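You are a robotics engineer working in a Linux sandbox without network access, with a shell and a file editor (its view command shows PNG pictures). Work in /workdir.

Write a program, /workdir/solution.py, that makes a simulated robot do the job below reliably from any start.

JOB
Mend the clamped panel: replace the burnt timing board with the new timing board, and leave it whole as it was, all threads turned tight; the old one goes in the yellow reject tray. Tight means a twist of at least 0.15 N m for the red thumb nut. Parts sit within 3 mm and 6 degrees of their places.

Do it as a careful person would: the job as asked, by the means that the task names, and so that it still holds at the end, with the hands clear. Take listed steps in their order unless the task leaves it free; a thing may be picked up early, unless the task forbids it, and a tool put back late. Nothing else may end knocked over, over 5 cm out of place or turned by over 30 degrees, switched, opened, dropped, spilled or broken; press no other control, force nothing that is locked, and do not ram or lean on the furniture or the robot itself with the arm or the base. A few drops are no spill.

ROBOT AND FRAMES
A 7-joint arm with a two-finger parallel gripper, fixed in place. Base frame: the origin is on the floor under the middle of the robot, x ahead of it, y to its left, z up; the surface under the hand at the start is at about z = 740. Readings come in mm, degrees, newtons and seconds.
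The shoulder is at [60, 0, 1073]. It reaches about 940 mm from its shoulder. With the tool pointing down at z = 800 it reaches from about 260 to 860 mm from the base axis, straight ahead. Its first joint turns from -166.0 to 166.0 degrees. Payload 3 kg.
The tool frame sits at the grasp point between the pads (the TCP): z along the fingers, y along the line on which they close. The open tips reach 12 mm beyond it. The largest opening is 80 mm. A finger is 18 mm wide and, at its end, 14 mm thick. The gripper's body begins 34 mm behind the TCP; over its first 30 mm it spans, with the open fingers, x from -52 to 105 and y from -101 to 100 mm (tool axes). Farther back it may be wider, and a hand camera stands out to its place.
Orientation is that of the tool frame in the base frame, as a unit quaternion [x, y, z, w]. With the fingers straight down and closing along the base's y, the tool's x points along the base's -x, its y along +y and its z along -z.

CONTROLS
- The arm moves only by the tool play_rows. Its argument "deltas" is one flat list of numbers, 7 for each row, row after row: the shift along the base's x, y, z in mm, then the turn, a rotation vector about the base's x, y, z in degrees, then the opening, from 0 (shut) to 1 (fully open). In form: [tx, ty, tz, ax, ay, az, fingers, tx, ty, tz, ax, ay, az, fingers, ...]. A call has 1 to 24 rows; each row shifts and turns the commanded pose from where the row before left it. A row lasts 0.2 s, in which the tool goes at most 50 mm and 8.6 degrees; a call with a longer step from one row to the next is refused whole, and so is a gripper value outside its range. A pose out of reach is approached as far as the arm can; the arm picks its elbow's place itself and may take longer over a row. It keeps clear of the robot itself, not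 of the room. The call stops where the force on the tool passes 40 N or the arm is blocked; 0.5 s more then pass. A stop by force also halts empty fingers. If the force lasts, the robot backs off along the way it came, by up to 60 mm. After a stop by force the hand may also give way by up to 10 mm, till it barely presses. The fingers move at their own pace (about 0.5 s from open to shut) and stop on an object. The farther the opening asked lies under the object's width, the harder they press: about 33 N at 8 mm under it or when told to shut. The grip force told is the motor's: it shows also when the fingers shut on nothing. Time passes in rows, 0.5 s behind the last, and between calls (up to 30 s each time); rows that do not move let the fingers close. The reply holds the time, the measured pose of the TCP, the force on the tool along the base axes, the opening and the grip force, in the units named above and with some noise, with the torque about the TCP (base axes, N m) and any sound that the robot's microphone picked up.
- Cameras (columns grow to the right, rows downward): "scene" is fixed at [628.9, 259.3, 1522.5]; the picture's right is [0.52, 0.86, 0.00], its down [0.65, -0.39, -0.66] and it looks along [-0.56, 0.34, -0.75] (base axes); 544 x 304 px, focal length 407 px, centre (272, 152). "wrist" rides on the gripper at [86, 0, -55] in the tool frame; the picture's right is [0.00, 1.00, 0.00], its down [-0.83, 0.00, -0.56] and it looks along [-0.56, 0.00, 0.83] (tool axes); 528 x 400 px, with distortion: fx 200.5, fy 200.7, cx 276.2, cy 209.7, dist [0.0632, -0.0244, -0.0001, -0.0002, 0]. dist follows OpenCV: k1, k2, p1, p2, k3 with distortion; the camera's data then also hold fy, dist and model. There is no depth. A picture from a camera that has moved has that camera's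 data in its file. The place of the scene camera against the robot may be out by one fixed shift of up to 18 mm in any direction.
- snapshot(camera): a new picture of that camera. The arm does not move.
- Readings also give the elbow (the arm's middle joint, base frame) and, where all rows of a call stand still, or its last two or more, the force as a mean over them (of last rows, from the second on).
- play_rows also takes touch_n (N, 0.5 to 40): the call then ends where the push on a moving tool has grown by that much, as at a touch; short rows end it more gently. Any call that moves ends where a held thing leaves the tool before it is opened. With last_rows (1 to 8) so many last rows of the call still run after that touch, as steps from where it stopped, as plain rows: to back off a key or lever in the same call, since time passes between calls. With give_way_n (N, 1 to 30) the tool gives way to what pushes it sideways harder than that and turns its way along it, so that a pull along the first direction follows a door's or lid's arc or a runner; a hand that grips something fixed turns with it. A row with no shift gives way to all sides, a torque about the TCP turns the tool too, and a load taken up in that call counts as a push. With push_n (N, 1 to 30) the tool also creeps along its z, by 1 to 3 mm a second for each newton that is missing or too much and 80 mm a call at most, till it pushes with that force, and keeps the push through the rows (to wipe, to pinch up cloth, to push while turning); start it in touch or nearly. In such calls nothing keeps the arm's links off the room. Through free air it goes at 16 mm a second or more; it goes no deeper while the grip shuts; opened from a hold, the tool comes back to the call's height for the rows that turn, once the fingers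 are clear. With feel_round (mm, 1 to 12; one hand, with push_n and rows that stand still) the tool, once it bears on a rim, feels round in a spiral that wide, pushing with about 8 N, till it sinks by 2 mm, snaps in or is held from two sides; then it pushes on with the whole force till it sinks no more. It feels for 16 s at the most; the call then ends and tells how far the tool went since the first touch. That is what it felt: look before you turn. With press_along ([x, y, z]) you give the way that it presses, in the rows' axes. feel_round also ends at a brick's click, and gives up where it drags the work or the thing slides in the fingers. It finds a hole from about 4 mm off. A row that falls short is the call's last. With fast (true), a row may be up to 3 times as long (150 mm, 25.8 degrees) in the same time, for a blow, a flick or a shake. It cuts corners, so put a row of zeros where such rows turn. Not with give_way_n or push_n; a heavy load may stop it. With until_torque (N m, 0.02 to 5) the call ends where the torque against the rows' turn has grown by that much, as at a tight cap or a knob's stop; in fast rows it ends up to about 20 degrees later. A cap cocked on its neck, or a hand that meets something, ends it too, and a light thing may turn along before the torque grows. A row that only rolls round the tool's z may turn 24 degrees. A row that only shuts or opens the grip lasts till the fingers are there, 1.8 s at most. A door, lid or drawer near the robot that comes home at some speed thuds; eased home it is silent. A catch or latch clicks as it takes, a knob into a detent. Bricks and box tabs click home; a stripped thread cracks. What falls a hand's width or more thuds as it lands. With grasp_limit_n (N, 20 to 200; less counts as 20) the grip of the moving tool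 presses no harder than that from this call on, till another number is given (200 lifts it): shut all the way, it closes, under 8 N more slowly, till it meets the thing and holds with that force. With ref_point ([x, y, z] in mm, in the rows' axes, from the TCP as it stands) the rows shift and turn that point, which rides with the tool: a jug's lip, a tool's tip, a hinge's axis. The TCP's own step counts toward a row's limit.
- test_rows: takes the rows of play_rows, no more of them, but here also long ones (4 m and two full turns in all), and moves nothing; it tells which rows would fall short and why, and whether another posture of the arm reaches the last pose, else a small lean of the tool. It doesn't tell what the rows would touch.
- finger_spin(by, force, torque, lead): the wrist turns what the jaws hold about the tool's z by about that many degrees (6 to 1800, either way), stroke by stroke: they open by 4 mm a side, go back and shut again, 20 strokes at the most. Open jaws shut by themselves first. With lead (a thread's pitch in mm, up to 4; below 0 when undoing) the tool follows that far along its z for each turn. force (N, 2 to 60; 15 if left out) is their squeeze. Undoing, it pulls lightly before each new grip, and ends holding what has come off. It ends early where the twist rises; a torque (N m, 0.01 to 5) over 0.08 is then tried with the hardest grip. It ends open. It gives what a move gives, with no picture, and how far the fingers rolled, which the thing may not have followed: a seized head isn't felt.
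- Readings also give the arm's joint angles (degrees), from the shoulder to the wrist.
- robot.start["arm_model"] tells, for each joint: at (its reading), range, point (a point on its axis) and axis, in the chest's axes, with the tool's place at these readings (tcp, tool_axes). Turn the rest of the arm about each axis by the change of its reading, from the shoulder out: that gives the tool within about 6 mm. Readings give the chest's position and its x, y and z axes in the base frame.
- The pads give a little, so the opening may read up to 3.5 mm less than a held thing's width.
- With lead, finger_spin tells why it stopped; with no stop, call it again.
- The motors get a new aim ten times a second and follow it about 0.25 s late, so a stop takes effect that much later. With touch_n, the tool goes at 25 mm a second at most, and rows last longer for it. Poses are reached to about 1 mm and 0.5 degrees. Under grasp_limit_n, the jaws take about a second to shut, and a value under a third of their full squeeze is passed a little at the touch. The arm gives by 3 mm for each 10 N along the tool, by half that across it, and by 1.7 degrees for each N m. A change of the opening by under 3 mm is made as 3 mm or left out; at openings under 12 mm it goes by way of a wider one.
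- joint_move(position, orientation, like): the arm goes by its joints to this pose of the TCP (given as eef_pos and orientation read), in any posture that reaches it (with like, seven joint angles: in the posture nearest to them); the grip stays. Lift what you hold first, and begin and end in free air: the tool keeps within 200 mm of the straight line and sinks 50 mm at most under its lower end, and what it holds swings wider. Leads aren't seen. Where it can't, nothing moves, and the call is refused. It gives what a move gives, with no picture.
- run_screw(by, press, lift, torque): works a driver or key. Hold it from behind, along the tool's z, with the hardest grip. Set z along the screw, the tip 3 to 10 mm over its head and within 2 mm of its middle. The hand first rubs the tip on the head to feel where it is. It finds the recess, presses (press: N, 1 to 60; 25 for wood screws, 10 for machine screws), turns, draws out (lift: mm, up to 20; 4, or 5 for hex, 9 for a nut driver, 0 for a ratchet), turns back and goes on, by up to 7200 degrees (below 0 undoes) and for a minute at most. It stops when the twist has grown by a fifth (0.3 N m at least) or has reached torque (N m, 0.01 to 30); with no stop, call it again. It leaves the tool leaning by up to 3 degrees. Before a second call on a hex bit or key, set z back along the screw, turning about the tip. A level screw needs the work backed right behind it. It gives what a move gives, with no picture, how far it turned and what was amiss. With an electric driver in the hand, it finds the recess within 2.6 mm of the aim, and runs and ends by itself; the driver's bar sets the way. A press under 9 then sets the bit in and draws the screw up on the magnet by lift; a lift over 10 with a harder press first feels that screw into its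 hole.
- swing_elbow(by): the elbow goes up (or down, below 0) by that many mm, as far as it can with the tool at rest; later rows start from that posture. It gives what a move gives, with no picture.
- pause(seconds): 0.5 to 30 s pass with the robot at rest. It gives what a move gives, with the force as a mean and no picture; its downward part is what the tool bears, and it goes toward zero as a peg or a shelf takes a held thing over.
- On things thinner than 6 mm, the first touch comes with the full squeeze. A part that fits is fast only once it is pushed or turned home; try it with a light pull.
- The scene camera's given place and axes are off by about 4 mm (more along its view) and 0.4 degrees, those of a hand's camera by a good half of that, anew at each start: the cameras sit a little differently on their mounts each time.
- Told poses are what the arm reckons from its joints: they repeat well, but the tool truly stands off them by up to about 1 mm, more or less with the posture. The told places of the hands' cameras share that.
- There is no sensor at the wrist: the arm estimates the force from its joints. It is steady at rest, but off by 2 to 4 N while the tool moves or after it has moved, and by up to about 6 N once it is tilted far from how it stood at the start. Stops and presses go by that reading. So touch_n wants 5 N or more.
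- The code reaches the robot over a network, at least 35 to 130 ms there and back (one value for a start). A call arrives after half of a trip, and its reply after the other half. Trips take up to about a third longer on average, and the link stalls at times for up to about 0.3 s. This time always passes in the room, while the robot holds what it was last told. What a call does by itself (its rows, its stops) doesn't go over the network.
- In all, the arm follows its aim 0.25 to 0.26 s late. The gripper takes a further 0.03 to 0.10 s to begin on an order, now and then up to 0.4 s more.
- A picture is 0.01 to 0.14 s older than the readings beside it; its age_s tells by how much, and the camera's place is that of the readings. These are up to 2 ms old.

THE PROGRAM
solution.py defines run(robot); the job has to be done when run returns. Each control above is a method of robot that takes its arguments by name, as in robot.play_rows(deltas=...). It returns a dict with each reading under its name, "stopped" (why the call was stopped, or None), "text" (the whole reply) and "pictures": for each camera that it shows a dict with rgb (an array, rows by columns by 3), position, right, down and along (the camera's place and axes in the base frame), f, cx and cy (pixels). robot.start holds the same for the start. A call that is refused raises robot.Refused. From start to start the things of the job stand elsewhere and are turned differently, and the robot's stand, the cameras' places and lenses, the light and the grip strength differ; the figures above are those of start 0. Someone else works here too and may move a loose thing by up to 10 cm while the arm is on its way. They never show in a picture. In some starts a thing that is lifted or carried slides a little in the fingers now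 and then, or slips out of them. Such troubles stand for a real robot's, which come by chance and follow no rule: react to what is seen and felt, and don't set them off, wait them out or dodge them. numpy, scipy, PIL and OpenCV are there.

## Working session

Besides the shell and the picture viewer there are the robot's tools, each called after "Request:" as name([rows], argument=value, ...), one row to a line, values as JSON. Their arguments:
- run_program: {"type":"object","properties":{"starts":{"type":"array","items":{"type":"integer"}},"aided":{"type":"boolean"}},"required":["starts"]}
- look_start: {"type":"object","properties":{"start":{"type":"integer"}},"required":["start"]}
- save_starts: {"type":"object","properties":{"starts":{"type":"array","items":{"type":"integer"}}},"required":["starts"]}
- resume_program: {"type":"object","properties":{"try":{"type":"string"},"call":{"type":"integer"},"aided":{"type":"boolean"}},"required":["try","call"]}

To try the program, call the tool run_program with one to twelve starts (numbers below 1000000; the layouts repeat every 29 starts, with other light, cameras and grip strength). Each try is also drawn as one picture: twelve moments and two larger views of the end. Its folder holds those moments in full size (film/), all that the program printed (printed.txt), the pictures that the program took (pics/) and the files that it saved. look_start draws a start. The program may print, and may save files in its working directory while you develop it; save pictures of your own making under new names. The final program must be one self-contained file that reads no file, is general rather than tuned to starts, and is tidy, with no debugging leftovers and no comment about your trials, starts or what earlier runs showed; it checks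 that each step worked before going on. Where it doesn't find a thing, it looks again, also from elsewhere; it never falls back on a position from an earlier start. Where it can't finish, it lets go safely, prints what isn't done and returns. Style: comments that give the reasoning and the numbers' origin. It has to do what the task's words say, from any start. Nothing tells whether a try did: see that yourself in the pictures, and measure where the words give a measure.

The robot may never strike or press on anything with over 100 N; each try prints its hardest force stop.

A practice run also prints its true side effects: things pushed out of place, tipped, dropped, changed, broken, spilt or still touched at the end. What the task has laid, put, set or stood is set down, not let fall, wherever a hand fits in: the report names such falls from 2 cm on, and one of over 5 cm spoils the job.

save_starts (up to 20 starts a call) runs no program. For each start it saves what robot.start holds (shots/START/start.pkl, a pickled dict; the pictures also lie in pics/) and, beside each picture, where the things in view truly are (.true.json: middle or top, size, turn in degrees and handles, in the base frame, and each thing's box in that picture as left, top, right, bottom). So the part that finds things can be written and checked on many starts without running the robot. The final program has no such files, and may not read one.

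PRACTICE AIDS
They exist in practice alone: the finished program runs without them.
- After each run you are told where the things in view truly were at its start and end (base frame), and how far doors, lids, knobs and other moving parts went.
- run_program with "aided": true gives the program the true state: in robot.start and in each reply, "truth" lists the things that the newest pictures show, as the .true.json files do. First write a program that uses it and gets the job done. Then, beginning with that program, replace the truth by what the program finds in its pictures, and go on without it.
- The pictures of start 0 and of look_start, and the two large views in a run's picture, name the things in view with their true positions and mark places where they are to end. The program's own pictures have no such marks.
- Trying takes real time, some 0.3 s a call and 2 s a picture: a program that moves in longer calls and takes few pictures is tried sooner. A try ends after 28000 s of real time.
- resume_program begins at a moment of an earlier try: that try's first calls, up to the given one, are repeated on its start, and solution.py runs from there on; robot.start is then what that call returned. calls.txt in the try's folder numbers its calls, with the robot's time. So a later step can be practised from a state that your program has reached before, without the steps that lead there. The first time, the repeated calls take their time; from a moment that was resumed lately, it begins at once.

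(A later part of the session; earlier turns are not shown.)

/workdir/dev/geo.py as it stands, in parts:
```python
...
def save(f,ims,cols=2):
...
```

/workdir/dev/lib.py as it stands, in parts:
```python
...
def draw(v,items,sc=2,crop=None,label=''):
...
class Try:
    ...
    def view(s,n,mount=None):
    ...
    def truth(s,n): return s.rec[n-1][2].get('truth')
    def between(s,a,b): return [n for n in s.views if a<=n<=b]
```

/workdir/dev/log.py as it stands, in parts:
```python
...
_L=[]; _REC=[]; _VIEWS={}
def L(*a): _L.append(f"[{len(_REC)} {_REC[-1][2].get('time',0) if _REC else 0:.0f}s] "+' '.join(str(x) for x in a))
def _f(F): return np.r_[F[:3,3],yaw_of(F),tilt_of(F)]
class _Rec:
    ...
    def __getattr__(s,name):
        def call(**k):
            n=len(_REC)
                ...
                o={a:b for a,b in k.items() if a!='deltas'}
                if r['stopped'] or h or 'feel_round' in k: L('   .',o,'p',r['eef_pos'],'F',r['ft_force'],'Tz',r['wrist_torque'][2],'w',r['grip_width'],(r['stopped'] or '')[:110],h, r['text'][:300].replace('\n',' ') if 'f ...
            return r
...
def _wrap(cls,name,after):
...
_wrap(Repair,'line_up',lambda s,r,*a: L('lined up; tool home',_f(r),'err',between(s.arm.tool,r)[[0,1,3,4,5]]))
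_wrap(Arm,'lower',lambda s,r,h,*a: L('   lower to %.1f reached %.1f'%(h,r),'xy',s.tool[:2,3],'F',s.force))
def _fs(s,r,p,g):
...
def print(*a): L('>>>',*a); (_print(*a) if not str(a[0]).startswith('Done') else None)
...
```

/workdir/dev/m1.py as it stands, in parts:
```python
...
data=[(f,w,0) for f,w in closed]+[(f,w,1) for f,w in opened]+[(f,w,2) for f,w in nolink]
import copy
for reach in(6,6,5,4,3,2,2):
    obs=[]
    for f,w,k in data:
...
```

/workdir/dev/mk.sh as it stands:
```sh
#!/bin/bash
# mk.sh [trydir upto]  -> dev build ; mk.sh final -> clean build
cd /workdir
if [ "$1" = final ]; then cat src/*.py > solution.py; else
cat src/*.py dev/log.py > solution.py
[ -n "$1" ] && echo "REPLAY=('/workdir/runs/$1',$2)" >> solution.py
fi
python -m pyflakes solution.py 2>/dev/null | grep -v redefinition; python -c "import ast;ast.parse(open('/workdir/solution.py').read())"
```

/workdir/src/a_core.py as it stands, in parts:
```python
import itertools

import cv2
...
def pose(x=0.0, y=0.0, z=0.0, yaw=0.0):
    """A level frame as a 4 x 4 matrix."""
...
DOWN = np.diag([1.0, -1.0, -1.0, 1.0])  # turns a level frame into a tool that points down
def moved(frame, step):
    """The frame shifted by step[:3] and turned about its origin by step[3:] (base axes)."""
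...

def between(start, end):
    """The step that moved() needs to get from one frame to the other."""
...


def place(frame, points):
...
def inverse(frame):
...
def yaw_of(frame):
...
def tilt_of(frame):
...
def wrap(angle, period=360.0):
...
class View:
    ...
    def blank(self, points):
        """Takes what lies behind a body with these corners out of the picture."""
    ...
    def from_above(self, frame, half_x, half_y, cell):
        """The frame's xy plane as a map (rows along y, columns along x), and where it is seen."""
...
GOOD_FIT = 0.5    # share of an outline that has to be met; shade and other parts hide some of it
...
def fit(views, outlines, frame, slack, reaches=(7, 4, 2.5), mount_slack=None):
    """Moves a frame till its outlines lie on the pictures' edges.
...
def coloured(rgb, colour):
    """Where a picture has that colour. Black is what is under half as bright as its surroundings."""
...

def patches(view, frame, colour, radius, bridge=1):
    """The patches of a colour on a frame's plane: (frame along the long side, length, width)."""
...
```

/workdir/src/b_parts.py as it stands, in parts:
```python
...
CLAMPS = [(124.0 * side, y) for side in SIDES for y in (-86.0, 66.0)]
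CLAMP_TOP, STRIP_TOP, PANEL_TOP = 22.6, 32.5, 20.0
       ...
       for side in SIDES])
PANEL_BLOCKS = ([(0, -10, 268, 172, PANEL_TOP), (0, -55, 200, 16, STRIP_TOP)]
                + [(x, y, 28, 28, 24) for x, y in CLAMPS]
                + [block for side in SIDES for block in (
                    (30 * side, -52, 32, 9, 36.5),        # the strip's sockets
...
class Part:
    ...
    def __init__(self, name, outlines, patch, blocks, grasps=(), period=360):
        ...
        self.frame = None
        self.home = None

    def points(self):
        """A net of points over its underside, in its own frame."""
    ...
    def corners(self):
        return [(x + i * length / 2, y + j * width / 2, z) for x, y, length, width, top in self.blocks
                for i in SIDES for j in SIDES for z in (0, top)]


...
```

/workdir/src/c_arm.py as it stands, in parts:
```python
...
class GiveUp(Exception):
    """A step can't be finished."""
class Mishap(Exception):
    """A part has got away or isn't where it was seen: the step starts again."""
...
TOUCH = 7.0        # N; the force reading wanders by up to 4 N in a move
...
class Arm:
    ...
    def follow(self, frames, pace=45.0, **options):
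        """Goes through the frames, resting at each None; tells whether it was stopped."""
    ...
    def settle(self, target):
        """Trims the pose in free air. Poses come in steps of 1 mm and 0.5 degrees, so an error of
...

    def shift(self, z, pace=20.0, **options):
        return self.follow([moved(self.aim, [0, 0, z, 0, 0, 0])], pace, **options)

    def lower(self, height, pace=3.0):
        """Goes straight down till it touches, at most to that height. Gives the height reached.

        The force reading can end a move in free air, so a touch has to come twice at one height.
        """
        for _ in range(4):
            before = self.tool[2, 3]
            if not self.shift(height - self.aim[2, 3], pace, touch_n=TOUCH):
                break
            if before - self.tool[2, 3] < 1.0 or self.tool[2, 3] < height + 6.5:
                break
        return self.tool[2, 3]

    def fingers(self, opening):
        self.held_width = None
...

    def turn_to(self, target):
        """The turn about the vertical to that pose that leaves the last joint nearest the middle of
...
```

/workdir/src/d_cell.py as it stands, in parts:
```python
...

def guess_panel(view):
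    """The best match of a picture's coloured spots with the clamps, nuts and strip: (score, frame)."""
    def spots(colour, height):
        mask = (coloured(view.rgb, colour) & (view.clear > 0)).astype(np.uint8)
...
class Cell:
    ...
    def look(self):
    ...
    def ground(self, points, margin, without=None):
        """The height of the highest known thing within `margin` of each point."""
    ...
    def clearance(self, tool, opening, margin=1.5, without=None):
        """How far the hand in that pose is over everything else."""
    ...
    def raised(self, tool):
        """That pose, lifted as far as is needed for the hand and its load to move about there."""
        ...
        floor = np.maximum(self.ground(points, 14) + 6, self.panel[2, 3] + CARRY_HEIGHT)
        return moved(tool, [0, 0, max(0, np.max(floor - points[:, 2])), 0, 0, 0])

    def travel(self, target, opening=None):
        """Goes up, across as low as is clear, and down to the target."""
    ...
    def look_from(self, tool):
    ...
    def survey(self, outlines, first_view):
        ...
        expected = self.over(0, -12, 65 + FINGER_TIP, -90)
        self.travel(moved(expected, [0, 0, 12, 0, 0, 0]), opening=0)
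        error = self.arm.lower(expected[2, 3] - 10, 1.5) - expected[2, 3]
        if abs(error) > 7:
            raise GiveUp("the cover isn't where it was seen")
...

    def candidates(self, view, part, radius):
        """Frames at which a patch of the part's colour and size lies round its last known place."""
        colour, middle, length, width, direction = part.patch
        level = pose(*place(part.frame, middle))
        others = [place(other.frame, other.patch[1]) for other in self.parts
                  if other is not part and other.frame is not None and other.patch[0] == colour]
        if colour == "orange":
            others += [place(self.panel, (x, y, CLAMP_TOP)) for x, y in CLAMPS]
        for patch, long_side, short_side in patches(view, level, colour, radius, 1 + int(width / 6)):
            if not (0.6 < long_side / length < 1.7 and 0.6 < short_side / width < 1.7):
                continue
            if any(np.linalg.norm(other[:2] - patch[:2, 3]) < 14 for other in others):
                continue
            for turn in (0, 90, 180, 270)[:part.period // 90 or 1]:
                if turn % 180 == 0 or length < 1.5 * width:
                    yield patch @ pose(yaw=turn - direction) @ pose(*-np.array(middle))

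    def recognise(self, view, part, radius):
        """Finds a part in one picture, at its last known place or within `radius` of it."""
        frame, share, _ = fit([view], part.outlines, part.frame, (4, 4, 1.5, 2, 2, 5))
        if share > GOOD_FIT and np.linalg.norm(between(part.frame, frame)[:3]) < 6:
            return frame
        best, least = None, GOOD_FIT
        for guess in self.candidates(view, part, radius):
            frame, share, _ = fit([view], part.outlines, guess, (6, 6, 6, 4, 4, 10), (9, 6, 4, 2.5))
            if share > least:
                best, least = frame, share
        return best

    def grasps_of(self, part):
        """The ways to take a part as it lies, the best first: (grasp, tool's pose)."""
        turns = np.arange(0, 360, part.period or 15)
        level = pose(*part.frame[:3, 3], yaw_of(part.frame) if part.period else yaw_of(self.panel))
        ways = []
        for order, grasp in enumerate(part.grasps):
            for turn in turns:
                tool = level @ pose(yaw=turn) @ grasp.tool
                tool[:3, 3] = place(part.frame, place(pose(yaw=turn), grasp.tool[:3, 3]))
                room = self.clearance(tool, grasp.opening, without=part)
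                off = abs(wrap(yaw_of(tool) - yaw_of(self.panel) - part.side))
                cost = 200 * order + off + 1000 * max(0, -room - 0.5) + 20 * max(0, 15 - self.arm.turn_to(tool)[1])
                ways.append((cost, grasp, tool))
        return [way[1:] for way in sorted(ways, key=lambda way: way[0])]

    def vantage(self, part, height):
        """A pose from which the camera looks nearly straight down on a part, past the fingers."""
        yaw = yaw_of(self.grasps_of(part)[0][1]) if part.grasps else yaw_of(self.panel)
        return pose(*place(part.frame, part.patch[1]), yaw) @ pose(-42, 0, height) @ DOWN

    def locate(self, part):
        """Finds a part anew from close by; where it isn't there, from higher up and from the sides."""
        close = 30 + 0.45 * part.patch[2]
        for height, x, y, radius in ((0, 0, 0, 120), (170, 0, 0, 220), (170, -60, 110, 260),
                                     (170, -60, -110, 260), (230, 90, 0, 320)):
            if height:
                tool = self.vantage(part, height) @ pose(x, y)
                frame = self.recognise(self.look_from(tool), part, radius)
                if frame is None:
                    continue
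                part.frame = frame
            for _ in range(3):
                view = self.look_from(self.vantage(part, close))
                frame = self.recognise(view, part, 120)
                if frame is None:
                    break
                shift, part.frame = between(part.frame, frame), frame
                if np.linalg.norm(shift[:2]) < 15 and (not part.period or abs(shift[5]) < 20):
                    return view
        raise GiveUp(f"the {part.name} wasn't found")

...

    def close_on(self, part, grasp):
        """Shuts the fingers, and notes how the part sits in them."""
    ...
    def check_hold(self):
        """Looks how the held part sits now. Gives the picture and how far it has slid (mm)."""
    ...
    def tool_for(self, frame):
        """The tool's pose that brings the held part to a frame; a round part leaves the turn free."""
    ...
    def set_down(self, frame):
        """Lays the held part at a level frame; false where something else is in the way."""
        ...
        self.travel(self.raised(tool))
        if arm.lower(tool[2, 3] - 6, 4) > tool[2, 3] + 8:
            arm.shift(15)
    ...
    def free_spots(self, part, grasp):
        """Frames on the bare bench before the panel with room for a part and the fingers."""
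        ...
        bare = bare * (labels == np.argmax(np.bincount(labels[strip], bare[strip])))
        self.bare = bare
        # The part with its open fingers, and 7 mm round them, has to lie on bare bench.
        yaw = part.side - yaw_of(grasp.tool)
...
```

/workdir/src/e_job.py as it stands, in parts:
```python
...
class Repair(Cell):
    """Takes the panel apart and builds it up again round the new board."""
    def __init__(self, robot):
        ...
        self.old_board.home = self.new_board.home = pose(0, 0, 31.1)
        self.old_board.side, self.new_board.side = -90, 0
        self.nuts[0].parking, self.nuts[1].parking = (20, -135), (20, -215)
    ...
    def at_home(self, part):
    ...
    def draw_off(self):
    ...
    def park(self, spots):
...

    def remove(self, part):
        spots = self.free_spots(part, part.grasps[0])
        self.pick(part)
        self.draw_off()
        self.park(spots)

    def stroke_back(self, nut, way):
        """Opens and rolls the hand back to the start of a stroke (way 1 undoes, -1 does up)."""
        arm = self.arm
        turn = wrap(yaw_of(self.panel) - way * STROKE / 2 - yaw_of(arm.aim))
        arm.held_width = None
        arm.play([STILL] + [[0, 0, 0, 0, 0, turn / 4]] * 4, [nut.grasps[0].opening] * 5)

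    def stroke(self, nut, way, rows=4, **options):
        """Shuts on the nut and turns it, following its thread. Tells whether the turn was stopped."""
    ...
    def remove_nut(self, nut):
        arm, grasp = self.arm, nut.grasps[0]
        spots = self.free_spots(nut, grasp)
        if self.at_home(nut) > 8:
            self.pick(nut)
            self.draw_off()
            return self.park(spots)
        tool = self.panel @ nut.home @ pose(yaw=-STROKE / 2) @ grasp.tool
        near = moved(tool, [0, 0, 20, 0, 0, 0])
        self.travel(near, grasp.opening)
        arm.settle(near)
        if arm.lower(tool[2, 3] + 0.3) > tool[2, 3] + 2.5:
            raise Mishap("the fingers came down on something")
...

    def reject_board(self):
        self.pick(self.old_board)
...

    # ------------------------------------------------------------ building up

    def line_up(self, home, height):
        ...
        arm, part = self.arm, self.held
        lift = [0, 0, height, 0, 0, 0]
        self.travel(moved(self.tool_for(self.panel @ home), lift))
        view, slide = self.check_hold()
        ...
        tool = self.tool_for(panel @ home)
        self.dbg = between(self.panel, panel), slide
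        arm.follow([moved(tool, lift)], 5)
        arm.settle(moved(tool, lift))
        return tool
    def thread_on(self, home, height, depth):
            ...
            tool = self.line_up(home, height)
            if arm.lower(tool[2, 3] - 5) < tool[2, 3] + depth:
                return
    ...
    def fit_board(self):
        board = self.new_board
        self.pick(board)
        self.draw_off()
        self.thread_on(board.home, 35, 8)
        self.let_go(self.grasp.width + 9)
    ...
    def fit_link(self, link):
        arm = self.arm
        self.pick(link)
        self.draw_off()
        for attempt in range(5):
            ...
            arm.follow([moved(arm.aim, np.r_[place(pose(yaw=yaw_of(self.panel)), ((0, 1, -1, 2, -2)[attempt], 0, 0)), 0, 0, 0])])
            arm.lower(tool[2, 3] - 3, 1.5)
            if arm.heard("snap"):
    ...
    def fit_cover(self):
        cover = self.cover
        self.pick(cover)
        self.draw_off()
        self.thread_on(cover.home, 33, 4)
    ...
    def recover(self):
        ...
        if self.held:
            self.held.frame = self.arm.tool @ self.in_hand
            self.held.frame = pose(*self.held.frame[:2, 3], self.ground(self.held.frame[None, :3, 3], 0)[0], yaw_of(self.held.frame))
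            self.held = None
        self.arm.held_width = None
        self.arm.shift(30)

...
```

View /workdir/pics/m.png

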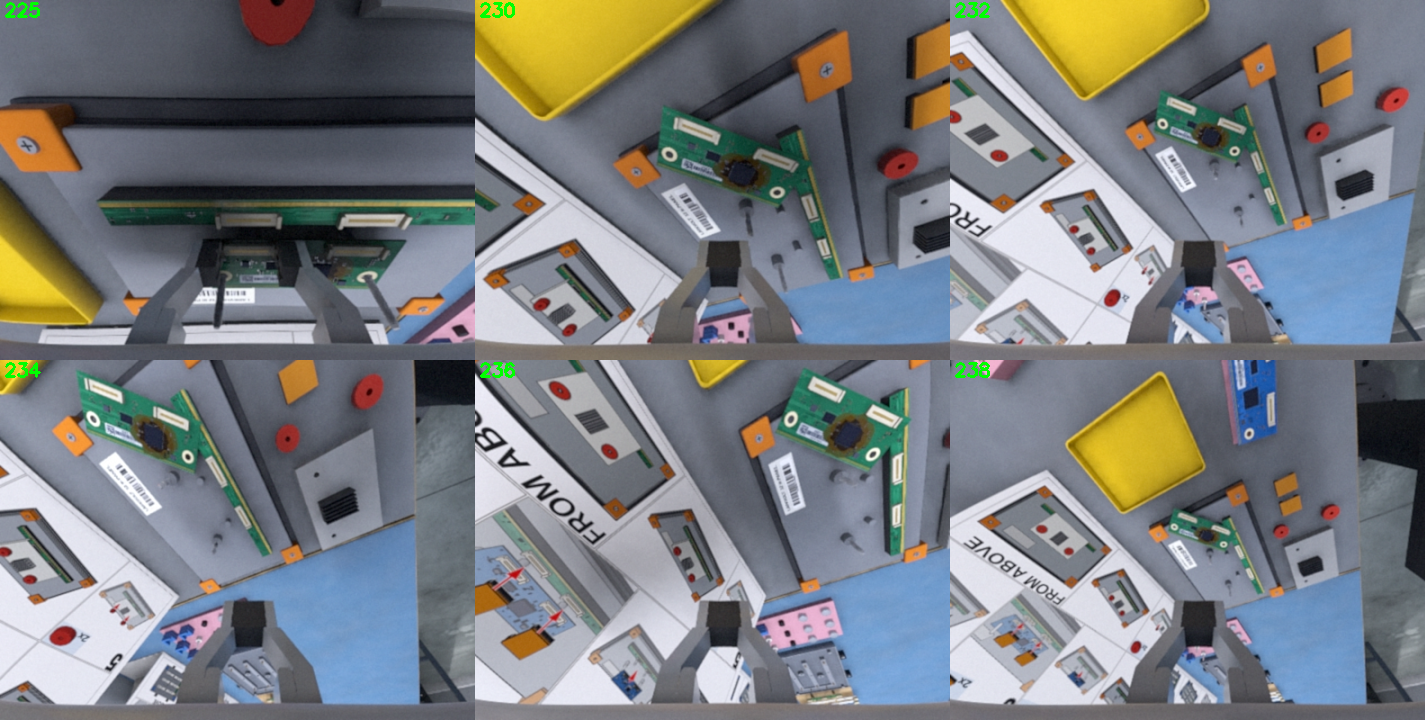

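View /workdir/pics/b.png

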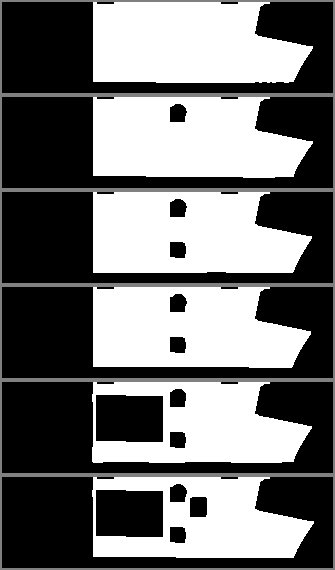

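```bash
cd /workdir; python - <<'E'
s=open('src/a_core.py').read()
i=s.index("def patches(")
s=s[:i]+'''def patches(view, frame, colour, length, width, radius, count):
    """Where a frame's plane shows a rectangle of that colour and size best: frames along its length."""
    cell = 1.0 if length < 60 else 2.0
    rgb, seen = view.from_above(frame, radius, radius, cell)
    # What is hidden speaks a little against a patch, both inside it and round it.
    inside = np.where(seen, coloured(rgb, colour), 0.3).astype(np.float32)
    outside = np.where(seen, inside, 0.15).astype(np.float32)
    half = int((np.hypot(length, width) / 2 + 9) / cell)
    y, x = np.mgrid[-half:half + 1, -half:half + 1] * cell
    scores, angles = [], np.arange(0, 180, 6 if length > 60 else 12)
    for angle in np.radians(angles):
        beyond = np.maximum(abs(x * np.cos(angle) + y * np.sin(angle)) - length / 2,
                            abs(y * np.cos(angle) - x * np.sin(angle)) - width / 2)
        core, rim = np.float32(beyond < 0), np.float32((beyond > 0) & (beyond < 6))
        scores.append(cv2.filter2D(inside, -1, core / core.sum(), borderType=cv2.BORDER_CONSTANT)
                      - cv2.filter2D(outside, -1, rim / rim.sum(), borderType=cv2.BORDER_REPLICATE))
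    best, which = np.max(scores, 0), np.argmax(scores, 0)
    found = []
    while len(found) < count and best.max() > 0.28:
        row, column = np.unravel_index(np.argmax(best), best.shape)
        found.append(frame @ pose(column * cell - radius, row * cell - radius, 0, angles[which[row, column]]))
        cv2.circle(best, (int(column), int(row)), int(0.8 * width / cell), 0, -1)
    return found
'''
open('src/a_core.py','w').write(s)

s=open('src/d_cell.py').read()
i=s.index("    def candidates("); j=s.index("    def grasps_of(")
s=s[:i]+'''    def candidates(self, view, part, radius):
        """Level frames at which the picture has a patch of the part's colour and size."""
        colour, middle, length, width, direction = part.patch
        search = copy.copy(view)
        search.clear = view.clear.copy()
        for other in self.parts:
            if other is not part and other.frame is not None and other.patch[0] == colour:
                search.blank(place(other.frame, other.corners()))
        for block in PANEL_COLOURS.get(colour, []):
            search.blank(place(self.panel, corners(block, block[4] - 8)))
        for patch in patches(search, pose(*place(part.frame, middle)), colour, length, width, radius, 3):
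            for turn in (0, 90, 180, 270)[:part.period // 90 or 1]:
                if turn % 180 == 0 or length < 1.5 * width:
                    yield patch @ pose(yaw=turn - direction) @ pose(*-np.array(middle))

    def recognise(self, view, part, radius):
        """Finds a part in one picture, at its last known place or within `radius` of it."""
        frame, share, _ = fit([view], part.outlines, part.frame, (4, 4, 1.5, 3, 3, 5))
        if share > GOOD_FIT + 0.05 and np.linalg.norm(between(part.frame, frame)[:3]) < 6:
            return frame
        fits = []
        for guess in self.candidates(view, part, radius):
            # It may lie higher or lower along the line of sight, and lean either way.
            middle = place(guess, part.patch[1])
            sight = (view.camera[:3, 3] - middle) / (view.camera[2, 3] - middle[2])
            for rise, roll, pitch in LIES:
                about = moved(pose(*middle + rise * sight, yaw_of(guess)), np.r_[0, 0, 0, place(pose(yaw=yaw_of(guess)), (roll, pitch, 0))])
                start = about @ pose(*-np.array(part.patch[1]))
                fits.append(fit([view], part.outlines, start, (8, 8, 8, 8, 8, 10), (9, 6, 4, 2.5))[:2])
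                if fits[-1][1] > 0.8 or (fits[-1][1] < 0.2 and rise == roll == pitch == 0):
                    break
        frame, share = max(fits, key=lambda found: found[1], default=(None, 0))
        return frame if share > GOOD_FIT else None

'''+s[j:]
s=s.replace('''

def guess_panel''','''LIES = [(0, 0, 0), (14, 0, 0), (-14, 0, 0), (5, 0, 16), (5, 0, -16), (5, 22, 0), (5, -22, 0)]  # mm, degrees


def guess_panel''')
open('src/d_cell.py','w').write(s)
s=open('src/a_core.py').read()
s=s.replace("import itertools\n","import copy\nimport itertools\n",1)
open('src/a_core.py','w').write(s)
s=open('src/b_parts.py').read()
s=s.replace('''PANEL_BLOCKS = ([(0, -10, 268, 172, PANEL_TOP), (0, -55, 200, 16, STRIP_TOP)]
                + [(x, y, 28, 28, 24) for x, y in CLAMPS]
''','''PANEL_COLOURS = {"green": [(0, -55, 200, 16, STRIP_TOP)], "orange": [(x, y, 28, 28, 24) for x, y in CLAMPS]}
PANEL_BLOCKS = ([(0, -10, 268, 172, PANEL_TOP)] + PANEL_COLOURS["green"] + PANEL_COLOURS["orange"]
''')
s=s.replace('''        return [(x + i * length / 2, y + j * width / 2, z) for x, y, length, width, top in self.blocks
                for i in SIDES for j in SIDES for z in (0, top)]
''','''        return [corner for block in self.blocks for corner in corners(block)]


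def corners(block, foot=0.0):
    x, y, length, width, top = block
    return [(x + i * length / 2, y + j * width / 2, z) for i in SIDES for j in SIDES for z in (foot, top)]
''')
open('src/b_parts.py','w').write(s)
E
cat > dev/t4.py <<'E'
exec(open('/workdir/dev/lib.py').read())
import time
class FakeRobot: pass
def cell_at(t,n):
    r=FakeRobot(); r.start=t.start; job=Repair(r); m=t.views[n]; job.panel=m['panel']; job.mount=m['mount']
    for p in job.parts: p.frame=m['parts'][p.name]
    return job
if __name__=='__main__':
    t=Try(sys.argv[1]); name=sys.argv[2]; ims=[]
    for n in map(int,sys.argv[3:]):
        job=cell_at(t,n); part=[p for p in job.parts if name in p.name][0]; v=t.view(n); t0=time.time()
        F=job.recognise(v,part,200); dt=time.time()-t0
        if F is None: print(n,'none',round(dt,1)); ims.append(draw(v,[],1)); continue
        print(n,round(dt,1),place(F,(part.blocks[0][0],part.blocks[0][1],part.top/2)),round(yaw_of(F),1),round(tilt_of(F),1),'q',round(fit([v],part.outlines,F,[1]*6,(2.5,))[1],2),[(x['centre'],x['yaw'],x['tilt']) for x in t.truth(n) or [] if name in x['name']])
        ims.append(draw(v,[(part.outlines,F)],1,label=str(n)))
    save('pics/m.png',ims,3)
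E
python dev/t4.py 014_start0 burnt 230 232 234 236 238
```

```text
230 0.7 [178.23 605.51 769.82] 43.3 7.4 q 0.79 [([177.0, 606.0, 770.0], 43.0, 8)]
232 1.0 [178.04 605.22 769.83] 43.2 7.0 q 0.89 [([177.0, 606.0, 770.0], 43.0, 8)]
234 0.5 [177.68 605.34 769.52] 43.3 6.6 q 0.92 [([177.0, 606.0, 770.0], 43.0, 8)]
236 0.5 [178.31 606.34 770.86] 43.5 5.0 q 0.92 [([177.0, 606.0, 770.0], 43.0, 8)]
238 0.4 [178.95 605.79 770.36] 43.3 8.2 q 0.79 [([177.0, 606.0, 770.0], 43.0, 8)]
```

```bash
cd /workdir; python - <<'E'
s=open('src/c_arm.py').read()
i=s.index("    def shift("); j=s.index("    def fingers(")
s=s[:i]+'''    def shift(self, z, pace=20.0, **options):
        return self.follow([lifted(self.aim, z)], pace, **options)

    def feel(self, target, beyond=0.0, pace=3.0, way=(0, 0, -1)):
        """Goes along `way` till it touches, at most `beyond` past the target. Tells how far short
        of the target it is. A stray force reading can end a move, so an early touch is tried twice."""
        def short(frame):
            return (target[:3, 3] - frame[:3, 3]) @ way

        for _ in range(4):
            before = short(self.tool)
            end = moved(self.aim, np.r_[np.array(way) * (short(self.aim) + beyond), 0, 0, 0])
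            if not self.follow([end], pace, touch_n=TOUCH) or min(before - short(self.tool), short(self.tool)) < 1.5:
                break
        return short(self.tool)

'''+s[j:]
open('src/c_arm.py','w').write(s)
s=open('src/a_core.py').read()
s=s.replace('''def between(start''','''def lifted(frame, height):
    return moved(frame, [0, 0, height, 0, 0, 0])


def between(start''')
open('src/a_core.py','w').write(s)

s=open('src/d_cell.py').read()
s=s.replace("return moved(tool, [0, 0, max(0, np.max(floor - points[:, 2])), 0, 0, 0])","return lifted(tool, max(0, np.max(floor - points[:, 2])))")
s=s.replace('''        self.travel(moved(expected, [0, 0, 12, 0, 0, 0]), opening=0)
        error = self.arm.lower(expected[2, 3] - 10, 1.5) - expected[2, 3]
''','''        self.travel(lifted(expected, 12), opening=0)
        error = self.arm.feel(expected, 10, 1.5)
''')
s=s.replace('''        frame, share, _ = fit([view], part.outlines, part.frame, (4, 4, 1.5, 3, 3, 5))
        if share > GOOD_FIT + 0.05 and np.linalg.norm(between(part.frame, frame)[:3]) < 6:
            return frame
''','''        if self.held and self.held is not part:
            view.blank(place(self.arm.tool @ self.in_hand, self.held.corners()))
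        for guess in [part.frame] + ([] if part.home is None else [self.panel @ part.home]):
            frame, share, _ = fit([view], part.outlines, guess, (4, 4, 1.5, 3, 3, 5))
            if share > GOOD_FIT + 0.05 and np.linalg.norm(between(guess, frame)[:3]) < 6 \\
                    and not self.taken(frame, part):
                return frame
''')
s=s.replace('''    def recognise(self''','''    def taken(self, frame, part):
        """Whether a like part is known to lie at that frame."""
        return any(other is not part and other.frame is not None and other.patch == part.patch
                   and np.linalg.norm(other.frame[:3, 3] - frame[:3, 3]) < 12 for other in self.parts)

    def recognise(self''')
i=s.index("    def grasps_of("); j=s.index("    def close_on(")
s=s[:i]+'''    def grasps_of(self, part):
        """The ways to take a part as it lies, the best first: (grasp, tool's pose).

        A lean under 5 degrees is left to the pads, since it is hardly more than the fit's scatter.
        """
        upright = self.panel[:3, :3] if not part.period else pose(yaw=yaw_of(part.frame))[:3, :3]
        if tilt_of(part.frame) > 5:
            upright = Rotation.align_vectors(part.frame[:3, 2], [0, 0, 1])[0].as_matrix() @ upright \\
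                if not part.period else part.frame[:3, :3]
        ways = []
        for order, grasp in enumerate(part.grasps):
            for turn in np.arange(0, 360, part.period or 15):
                tool = pose(yaw=turn) @ grasp.tool
                tool[:3, 3] = place(part.frame, tool[:3, 3])
                tool[:3, :3] = upright @ tool[:3, :3]
                room = self.clearance(tool, grasp.opening, without=part)
                off = abs(wrap(yaw_of(tool) - yaw_of(self.panel) - part.side))
                cost = 200 * order + off + 1000 * max(0, -room - 1) + 20 * max(0, 15 - self.arm.turn_to(tool)[1])
                ways.append((cost, grasp, tool))
        return [way[1:] for way in sorted(ways, key=lambda way: way[0])]

    def vantage(self, part, height):
        """A pose from which the camera looks nearly straight down on a part, past the fingers."""
        yaw = yaw_of(self.grasps_of(part)[0][1]) if part.grasps else yaw_of(self.panel) + part.side
        return pose(*place(part.frame, part.patch[1]), yaw) @ pose(-42, 0, height) @ DOWN

    def locate(self, part):
        """Finds a part anew from close by; where it isn't there, from higher up and from the sides."""
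        close = 30 + 0.45 * part.patch[2]
        for height, x, y, radius in ((0, 0, 0, 120), (150, 0, 0, 200), (150, -60, 110, 260),
                                     (150, -60, -110, 260), (230, 90, 0, 320))[part.astray:]:
            if height:
                tool = self.vantage(part, height) @ pose(x, y)
                frame = self.recognise(self.look_from(tool), part, radius)
                if frame is None:
                    continue
                part.frame = frame
            for _ in range(3):
                view = self.look_from(self.vantage(part, close))
                frame = self.recognise(view, part, 120)
                if frame is None:
                    break
                shift, part.frame = between(part.frame, frame), frame
                if np.linalg.norm(shift[:2]) < 15 and (not part.period or abs(shift[5]) < 20):
                    part.astray = False
                    return view
        raise GiveUp(f"the {part.name} wasn't found")

    def pick(self, part, first):
        """Takes a part from where it was found in the picture `first`."""
        arm = self.arm
        grasp, tool = self.grasps_of(part)[0]
        back = pose(z=grasp.tool[2, 3] - part.top - 17)  # the fingertips are then 5 mm over it
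        # A second picture from just over it gives its height and lean, and shows it is still there.
        self.travel(self.raised(tool @ back), grasp.opening)
        second = self.look()
        if fit([second], part.outlines, part.frame, (1.5, 1.5, 1.5, 1, 1, 2), (4, 2.5))[1] < GOOD_FIT - 0.15:
            raise Mishap("it has moved")
        part.frame = fit([first, second], part.outlines, part.frame, (2, 2, 1, 3, 3, 2), (4, 2.5))[0]
        grasp, tool = self.grasps_of(part)[0]
        if np.linalg.norm(between(arm.aim, tool)[3:]) > 10 or grasp.opening != arm.opening:
            self.travel(self.raised(tool @ back), grasp.opening)
        arm.follow([tool @ back], 5, touch_n=TOUCH + 2)
        arm.settle(tool @ back)
        if arm.feel(tool, 4 * grasp.by_touch, 1.5 if grasp.by_touch else 3, tool[:3, 2]) > 2.5:
            raise Mishap("the fingers came down on something")
        if grasp.by_touch:
            arm.follow([arm.aim @ pose(z=-0.4)])
        self.close_on(part, grasp)

'''+s[j:]
s=s.replace("if arm.lower(tool[2, 3] - 6, 4) > tool[2, 3] + 8:","if arm.feel(tool, 6, 4) > 8:")
s=s.replace("        self.bare = bare\n","")
open('src/d_cell.py','w').write(s)

s=open('src/b_parts.py').read()
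s=s.replace("        self.home = None\n","        self.home = None\n        self.astray = False\n")
open('src/b_parts.py','w').write(s)

s=open('src/e_job.py').read()
s=s.replace("self.old_board.side, self.new_board.side = -90, 0","self.old_board.side, self.new_board.side, self.tray.side = -90, 0, -90")
s=s.replace('''    def remove(self, part):
        spots = self.free_spots(part, part.grasps[0])
        self.pick(part)
        self.draw_off()
        self.park(spots)
''','''    def remove(self, part):
        if part.astray:
            self.locate(part)
            if self.lies_well(part):
                return
        spots = self.free_spots(part, part.grasps[0])
        self.pick(part, self.locate(part))
        self.draw_off()
        self.park(spots)

    def lies_well(self, part):
        """Whether a part that slipped lies flat on the bench, where it can stay."""
        return part.frame[2, 3] < self.panel[2, 3] + 3 and tilt_of(part.frame) < 6
''')
s=s.replace('''        spots = self.free_spots(nut, grasp)
        if self.at_home(nut) > 8:
            self.pick(nut)
            self.draw_off()
            return self.park(spots)
''','''        if nut in self.strokes:
            return self.remove(nut)
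        spots = self.free_spots(nut, grasp)
''')
s=s.replace("near = moved(tool, [0, 0, 20, 0, 0, 0])","near = lifted(tool, 20)").replace("if arm.lower(tool[2, 3] + 0.3) > tool[2, 3] + 2.5:","if arm.feel(tool, -0.3) > 2.5:")
i=s.index("    def reject_board("); j=s.index("    # ------------------------------------------------------------ building up")
s=s[:i]+'''    def in_tray(self):
        local = place(inverse(self.tray.frame) @ self.old_board.frame, self.old_board.corners())
        return bool(np.all(abs(local[:, :2]) < (56, 78)) and local[:, 2].max() < 20)

    def reject_board(self):
        board, tray = self.old_board, self.tray
        self.locate(tray)
        view = self.locate(board)
        if self.in_tray():
            return
        self.pick(board, view)
        self.draw_off()
        for _ in range(4):
            # Lengthwise, and the way round that keeps the hand's camera to the front or the right.
            spots = [pose(*tray.frame[:2, 3], self.panel[2, 3] + 4, yaw_of(tray.frame) + turn) @ pose(0, 10)
                     for turn in (90, 270)]
            spot = min(spots, key=lambda spot: abs(wrap(yaw_of(self.tool_for(spot)) - yaw_of(self.panel) + 20)))
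            self.travel(self.raised(self.tool_for(spot)))
            before, view = tray.frame, self.check_hold()[0]
            frame = self.recognise(view, tray, 140)
            if frame is None:
                self.locate(tray)
            else:
                tray.frame = frame
            if np.linalg.norm(between(before, tray.frame)[:2]) < 8 and self.set_down(spot):
                break
        else:
            raise GiveUp("the burnt board doesn't go into the tray")
        self.locate(board)
        if not self.in_tray():
            raise Mishap("it doesn't lie in the tray")

'''+s[j:]
s=s.replace('''        lift = [0, 0, height, 0, 0, 0]
        self.travel(moved(self.tool_for(self.panel @ home), lift))''','''        self.travel(lifted(self.tool_for(self.panel @ home), height))''')
s=s.replace('''        self.dbg = between(self.panel, panel), slide
        arm.follow([moved(tool, lift)], 5)
        arm.settle(moved(tool, lift))''','''        arm.follow([lifted(tool, height)], 5)
        arm.settle(lifted(tool, height))''')
s=s.replace("if arm.lower(tool[2, 3] - 5) < tool[2, 3] + depth:","if arm.feel(tool, 5) < depth:").replace("arm.lower(tool[2, 3] - 3, 1.5)","arm.feel(tool, 3, 1.5)")
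s=s.replace('''        self.pick(board)
        self.draw_off()
        self.thread_on''','''        view = self.locate(board)
        if self.at_home(board) < 2.2:
            return
        self.pick(board, view)
        self.draw_off()
        self.thread_on''')
s=s.replace("        self.pick(link)\n","        self.pick(link, self.locate(link))\n").replace("        self.pick(cover)\n","        view = self.locate(cover)\n        if self.at_home(cover) < 4:\n            return\n        self.pick(cover, view)\n").replace("        self.pick(nut)\n","        self.pick(nut, self.locate(nut))\n")
s=s.replace('''            self.held.frame = self.arm.tool @ self.in_hand
            self.held.frame = pose(*self.held.frame[:2, 3], self.ground(self.held.frame[None, :3, 3], 0)[0], yaw_of(self.held.frame))
            self.held = None
''','''            frame = self.arm.tool @ self.in_hand
            height = np.median(self.ground(place(frame, self.held.points()), 10))
            self.held.frame, self.held.astray = pose(*frame[:2, 3], height, yaw_of(frame)), True
            self.held = None
''')
open('src/e_job.py','w').write(s)
s=open('dev/log.py').read()
s=s.replace("_wrap(Arm,'lower',lambda s,r,h,*a: L('   lower to %.1f reached %.1f'%(h,r),'xy',s.tool[:2,3],'F',s.force))","_wrap(Arm,'feel',lambda s,r,*a: L('   feel short %.1f'%r,'p',s.tool[:3,3],'F',s.force))")
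s=s.replace("if r['stopped'] or h or 'feel_round' in k:","if (r['stopped'] and not ('as much as was asked' in r['stopped'] and k.get('touch_n')==TOUCH)) or h or 'feel_round' in k:").replace("[:110]","[:70]")
s=s.replace("r[2].get('time',0)","r[2].get('time',0)").replace("{_REC[-1][2].get('time',0) if _REC else 0:.0f}","{max([r[2].get('time',0) for r in _REC[-3:]] or [0]):.0f}")
open('dev/log.py','w').write(s)
E
grep -n "lower(" src/*.py; dev/mk.sh
```

```text
(no output)
```

Request:
run_program(starts=[0,1,2,3], aided=true)

```text
start 0: the program ran to its end; ended at 482 s after 320 calls; force stops 0; side effects: none; picture: runs/015_start0/film.png
truly, at the start (base frame, mm): new timing board middle [318.0, 466.0, 761.0], turned -12.0 degrees; shield cover middle [80.0, 591.0, 789.0], turned 0.0 degrees; red thumb nut middle [33.0, 613.0, 797.0], turned 0.0 degrees; red thumb nut middle [127.0, 613.0, 797.0], turned 0.0 degrees; yellow reject tray top [320.0, 633.0, 744.0], turned -180.0 degrees; board rest middle [318.0, 466.0, 749.0], turned -12.0 degrees
truly, at the end (base frame, mm): new timing board middle [80.0, 603.0, 775.0], turned 0.0 degrees; shield cover middle [4.0, 441.0, 755.0], turned 0.0 degrees; amber cable link middle [50.0, 573.0, 780.0], turned 0.0 degrees; amber cable link middle [114.0, 436.0, 744.0], turned 1.0 degrees; red thumb nut middle [99.0, 396.0, 747.0], turned -112.0 degrees; red thumb nut middle [100.0, 479.0, 747.0], turned -22.0 degrees; burnt timing board middle [321.0, 633.0, 747.0], turned 90.0 degrees; yellow reject tray top [320.0, 633.0, 744.0], turned -180.0 degrees; board rest middle [318.0, 466.0, 749.0], turned -12.0 degrees; yellow reject tray middle [320.0, 633.0, 751.0], turned 0.0 degrees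; clear lens middle [-138.0, 668.0, 755.0], turned -180.0 degrees; clear lens middle [-138.0, 713.0, 755.0], turned -180.0 degrees; clear lens middle [-182.0, 668.0, 755.0], turned -180.0 degrees; clear lens middle [-182.0, 713.0, 755.0], turned -180.0 degrees; push rivet middle [-138.0, 758.0, 751.0], turned -180.0 degrees; clear lens middle [-226.0, 668.0, 755.0], turned -180.0 degrees
truly, parts that move: small brown carton left wall turns from 90 (shut) to 0 (open) degrees: 2 at the start, 2 to 2 on the way, 2 at the end; small brown carton left top flap turns from 90 (shut) to 0 (open) degrees: 0 at the start, 0 to 0 on the way, 0 at the end; small brown carton left bottom flap turns from 90 (shut) to 0 (open) degrees: 0 at the start, 0 to 0 on the way, 0 at the end; small brown carton front bottom flap turns from 90 (shut) to 0 (open) degrees: 0 at the start, 0 to 0 on the way, 0 at the end; small brown carton front top flap turns from 90 (shut) to 0 (open) degrees: 0 at the start, 0 to 0 on the way, 0 at the end
plug in the right cable link: the fingers came down on something; trying again
plug in the right cable link: the fingers came down on something; trying again
plug in the right cable link: the fingers came down on something; trying again
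plug in the right cable link: the fingers came down on something; trying again
plug in the right cable link: the fingers came down on something; trying again
Stopped: it went wrong five times. Not done: plug in the right cable link; put the shield cover on; tighten the left thumb nut; tighten the right thumb nut
end; strokes [25, 24]

start 1: the program ran to its end; ended at 729 s after 470 calls; force stops 0; side effects: none; picture: runs/015_start1/film.png
truly, at the start (base frame, mm): new timing board middle [563.0, 180.0, 761.0], turned -70.0 degrees; shield cover middle [439.0, 468.0, 789.0], turned -45.0 degrees; amber cable link middle [405.0, 476.0, 780.0], turned -45.0 degrees; amber cable link middle [448.0, 433.0, 780.0], turned -45.0 degrees; red thumb nut middle [421.0, 516.0, 797.0], turned -45.0 degrees; red thumb nut middle [488.0, 450.0, 797.0], turned -45.0 degrees; yellow reject tray top [639.0, 327.0, 744.0], turned 135.0 degrees; board rest middle [563.0, 180.0, 749.0], turned -70.0 degrees; yellow reject tray middle [639.0, 327.0, 751.0], turned -45.0 degrees
truly, at the end (base frame, mm): shield cover middle [439.0, 468.0, 789.0], turned -44.0 degrees; amber cable link middle [405.0, 476.0, 780.0], turned -45.0 degrees; amber cable link middle [448.0, 433.0, 780.0], turned -44.0 degrees; red thumb nut middle [421.0, 516.0, 797.0], turned -72.0 degrees; red thumb nut middle [488.0, 450.0, 797.0], turned -94.0 degrees; burnt timing board middle [639.0, 326.0, 747.0], turned 45.0 degrees; yellow reject tray top [639.0, 327.0, 744.0], turned 135.0 degrees; clear lens middle [339.0, 676.0, 755.0], turned 135.0 degrees; yellow reject tray middle [639.0, 327.0, 751.0], turned -45.0 degrees; clear lens middle [371.0, 708.0, 755.0],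 turned 135.0 degrees; board rest middle [563.0, 180.0, 749.0], turned -70.0 degrees; clear lens middle [308.0, 707.0, 755.0], turned 135.0 degrees; timing board leaflet middle [697.0, 566.0, 873.0], turned -46.0 degrees; push rivet middle [403.0, 740.0, 751.0], turned 135.0 degrees; clear lens middle [340.0, 739.0, 755.0], turned 135.0 degrees; clear lens middle [277.0, 738.0, 755.0], turned 135.0 degrees
truly, parts that move: small brown carton left bottom flap turns from 90 (shut) to 0 (open) degrees: 0 at the start, 0 to 0 on the way, 0 at the end; small brown carton left wall turns from 90 (shut) to 0 (open) degrees: 2 at the start, 2 to 2 on the way, 2 at the end; small brown carton left top flap turns from 90 (shut) to 0 (open) degrees: 0 at the start, 0 to 0 on the way, 0 at the end; small brown carton front bottom flap turns from 90 (shut) to 0 (open) degrees: 0 at the start, 0 to 0 on the way, 0 at the end; small brown carton front top flap turns from 90 (shut) to 0 (open) degrees: 0 at the start, 0 to 0 on the way, 0 at the end
fit the new timing board: it slipped out of the fingers; trying again
end; strokes [24, 24]

start 2: the program ran to its end; ended at 408 s after 267 calls; force stops 0; side effects: none; picture: runs/015_start2/film.png
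truly, at the start (base frame, mm): new timing board middle [647.0, 212.0, 761.0], turned -13.0 degrees; shield cover middle [546.0, 503.0, 789.0], turned -45.0 degrees; amber cable link middle [511.0, 511.0, 780.0], turned -45.0 degrees; amber cable link middle [554.0, 469.0, 780.0], turned -45.0 degrees; red thumb nut middle [528.0, 552.0, 797.0], turned -45.0 degrees; red thumb nut middle [594.0, 485.0, 797.0], turned -45.0 degrees; yellow reject tray top [745.0, 363.0, 744.0], turned 135.0 degrees; board rest middle [647.0, 212.0, 749.0], turned -13.0 degrees; small brown carton left bottom flap middle [759.0, 80.0, 748.0], turned to 0.0 degrees (shut 90.0, open 0.0)
truly, at the end (base frame, mm): new timing board middle [647.0, 212.0, 761.0], turned -13.0 degrees; shield cover middle [386.0, 449.0, 755.0], turned -45.0 degrees; amber cable link middle [520.0, 335.0, 744.0], turned -45.0 degrees; amber cable link middle [490.0, 362.0, 744.0], turned -44.0 degrees; red thumb nut middle [424.0, 350.0, 747.0], turned -91.0 degrees; red thumb nut middle [481.0, 407.0, 747.0], turned -111.0 degrees; burnt timing board middle [554.0, 511.0, 775.0], turned -45.0 degrees; yellow reject tray top [745.0, 363.0, 744.0], turned 135.0 degrees; yellow reject tray middle [745.0, 363.0, 751.0], turned -45.0 degrees; timing board leaflet middle [800.0, 599.0, 873.0], turned -49.0 degrees; clear lens middle [445.0, 711.0, 755.0], turned 135.0 degrees; board rest middle [647.0, 212.0, 749.0], turned -13.0 degrees; clear lens middle [477.0, 743.0, 755.0], turned 135.0 degrees; clear lens middle [414.0, 742.0, 755.0], turned 135.0 degrees; push rivet middle [509.0, 775.0, 751.0], turned 135.0 degrees; clear lens middle [446.0, 774.0, 755.0], turned 135.0 degrees
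truly, parts that move: small brown carton left bottom flap turns from 90 (shut) to 0 (open) degrees: 0 at the start, 0 to 0 on the way, 0 at the end; small brown carton left wall turns from 90 (shut) to 0 (open) degrees: 2 at the start, 2 to 2 on the way, 2 at the end; small brown carton left top flap turns from 90 (shut) to 0 (open) degrees: 0 at the start, 0 to 0 on the way, 0 at the end; small brown carton front bottom flap turns from 90 (shut) to 0 (open) degrees: 0 at the start, 0 to 0 on the way, 0 at the end; small brown carton front top flap turns from 90 (shut) to 0 (open) degrees: 0 at the start, 0 to 0 on the way, 0 at the end
lay the burnt board in the reject tray: the fingers came down on something; trying again
lay the burnt board in the reject tray: the fingers came down on something; trying again
lay the burnt board in the reject tray: the fingers came down on something; trying again
lay the burnt board in the reject tray: the fingers came down on something; trying again
lay the burnt board in the reject tray: the fingers came down on something; trying again
Stopped: it went wrong five times. Not done: lay the burnt board in the reject tray; fit the new timing board; plug in the left cable link; plug in the right cable link; put the shield cover on; tighten the left thumb nut; tighten the right thumb nut
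end; strokes [25, 25]

start 3: the program ran to its end; ended at 514 s after 351 calls; force stops 8, the hardest at 61 N; side effects: none; picture: runs/015_start3/film.png
truly, at the start (base frame, mm): new timing board middle [364.0, 433.0, 761.0], turned 0.0 degrees; shield cover middle [180.0, 591.0, 789.0], turned 0.0 degrees; amber cable link middle [150.0, 573.0, 780.0], turned 0.0 degrees; amber cable link middle [210.0, 573.0, 780.0], turned 0.0 degrees; red thumb nut middle [133.0, 613.0, 797.0], turned 0.0 degrees; red thumb nut middle [227.0, 613.0, 797.0], turned 0.0 degrees; yellow reject tray top [420.0, 633.0, 744.0], turned -180.0 degrees; clear lens middle [-126.0, 668.0, 755.0], turned -180.0 degrees; clear lens middle [-82.0, 668.0, 755.0], turned -180.0 degrees; clear lens middle [-38.0, 668.0, 755.0], turned -180.0 degrees; clear lens middle [-126.0, 713.0, 755.0], turned -180.0 degrees; clear lens middle [-82.0, 713.0, 755.0], turned -180.0 degrees; clear lens middle [-38.0, 713.0, 755.0], turned -180.0 degrees; push rivet middle [-126.0, 758.0, 751.0], turned -180.0 degrees; push rivet middle [-82.0, 758.0, 751.0], turned -180.0 degrees; push rivet middle [-38.0, 758.0, 751.0], turned -180.0 degrees
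truly, at the end (base frame, mm): shield cover middle [181.0, 591.0, 788.0], turned 0.0 degrees; red thumb nut middle [373.0, 727.0, 752.0], turned 150.0 degrees; red thumb nut middle [200.0, 476.0, 747.0], turned -128.0 degrees; burnt timing board middle [420.0, 633.0, 747.0], turned 90.0 degrees; yellow reject tray top [420.0, 633.0, 744.0], turned -180.0 degrees; clear lens middle [-38.0, 668.0, 755.0], turned -180.0 degrees; clear lens middle [-38.0, 713.0, 755.0], turned -180.0 degrees; push rivet middle [-38.0, 758.0, 751.0], turned -180.0 degrees; clear lens middle [-82.0, 668.0, 755.0], turned -180.0 degrees; clear lens middle [-82.0, 713.0, 755.0], turned -180.0 degrees; push rivet middle [-82.0, 758.0, 751.0], turned -180.0 degrees; pink parts mat middle [-82.0, 758.0, 745.0], turned 0.0 degrees; clear lens middle [-126.0, 668.0, 755.0], turned -180.0 degrees; clear lens middle [-126.0, 713.0, 755.0], turned -180.0 degrees; yellow reject tray middle [420.0, 633.0, 751.0], turned 0.0 degrees; corner guide middle [-38.0, 848.0, 760.0], turned 0.0 degrees
truly, parts that move: small brown carton left bottom flap turns from 90 (shut) to 0 (open) degrees: 0 at the start, 0 to 0 on the way, 0 at the end; small brown carton left wall turns from 90 (shut) to 0 (open) degrees: 2 at the start, 2 to 2 on the way, 2 at the end; small brown carton left top flap turns from 90 (shut) to 0 (open) degrees: 0 at the start, 0 to 0 on the way, 0 at the end; small brown carton front bottom flap turns from 90 (shut) to 0 (open) degrees: 0 at the start, 0 to 0 on the way, 0 at the end; small brown carton front top flap turns from 90 (shut) to 0 (open) degrees: 0 at the start, 0 to 0 on the way, 0 at the end
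tighten the left thumb nut: the nut isn't between the fingers; trying again
Stopped: the arm can't get there: stopped in row 2: the force on the tool passed its limit at 55 N (the readings are from after the stop); the commanded pose is now the measured one. Not done: tighten the left thumb nut; tighten the right thumb nut
end; strokes [24, 24]
```

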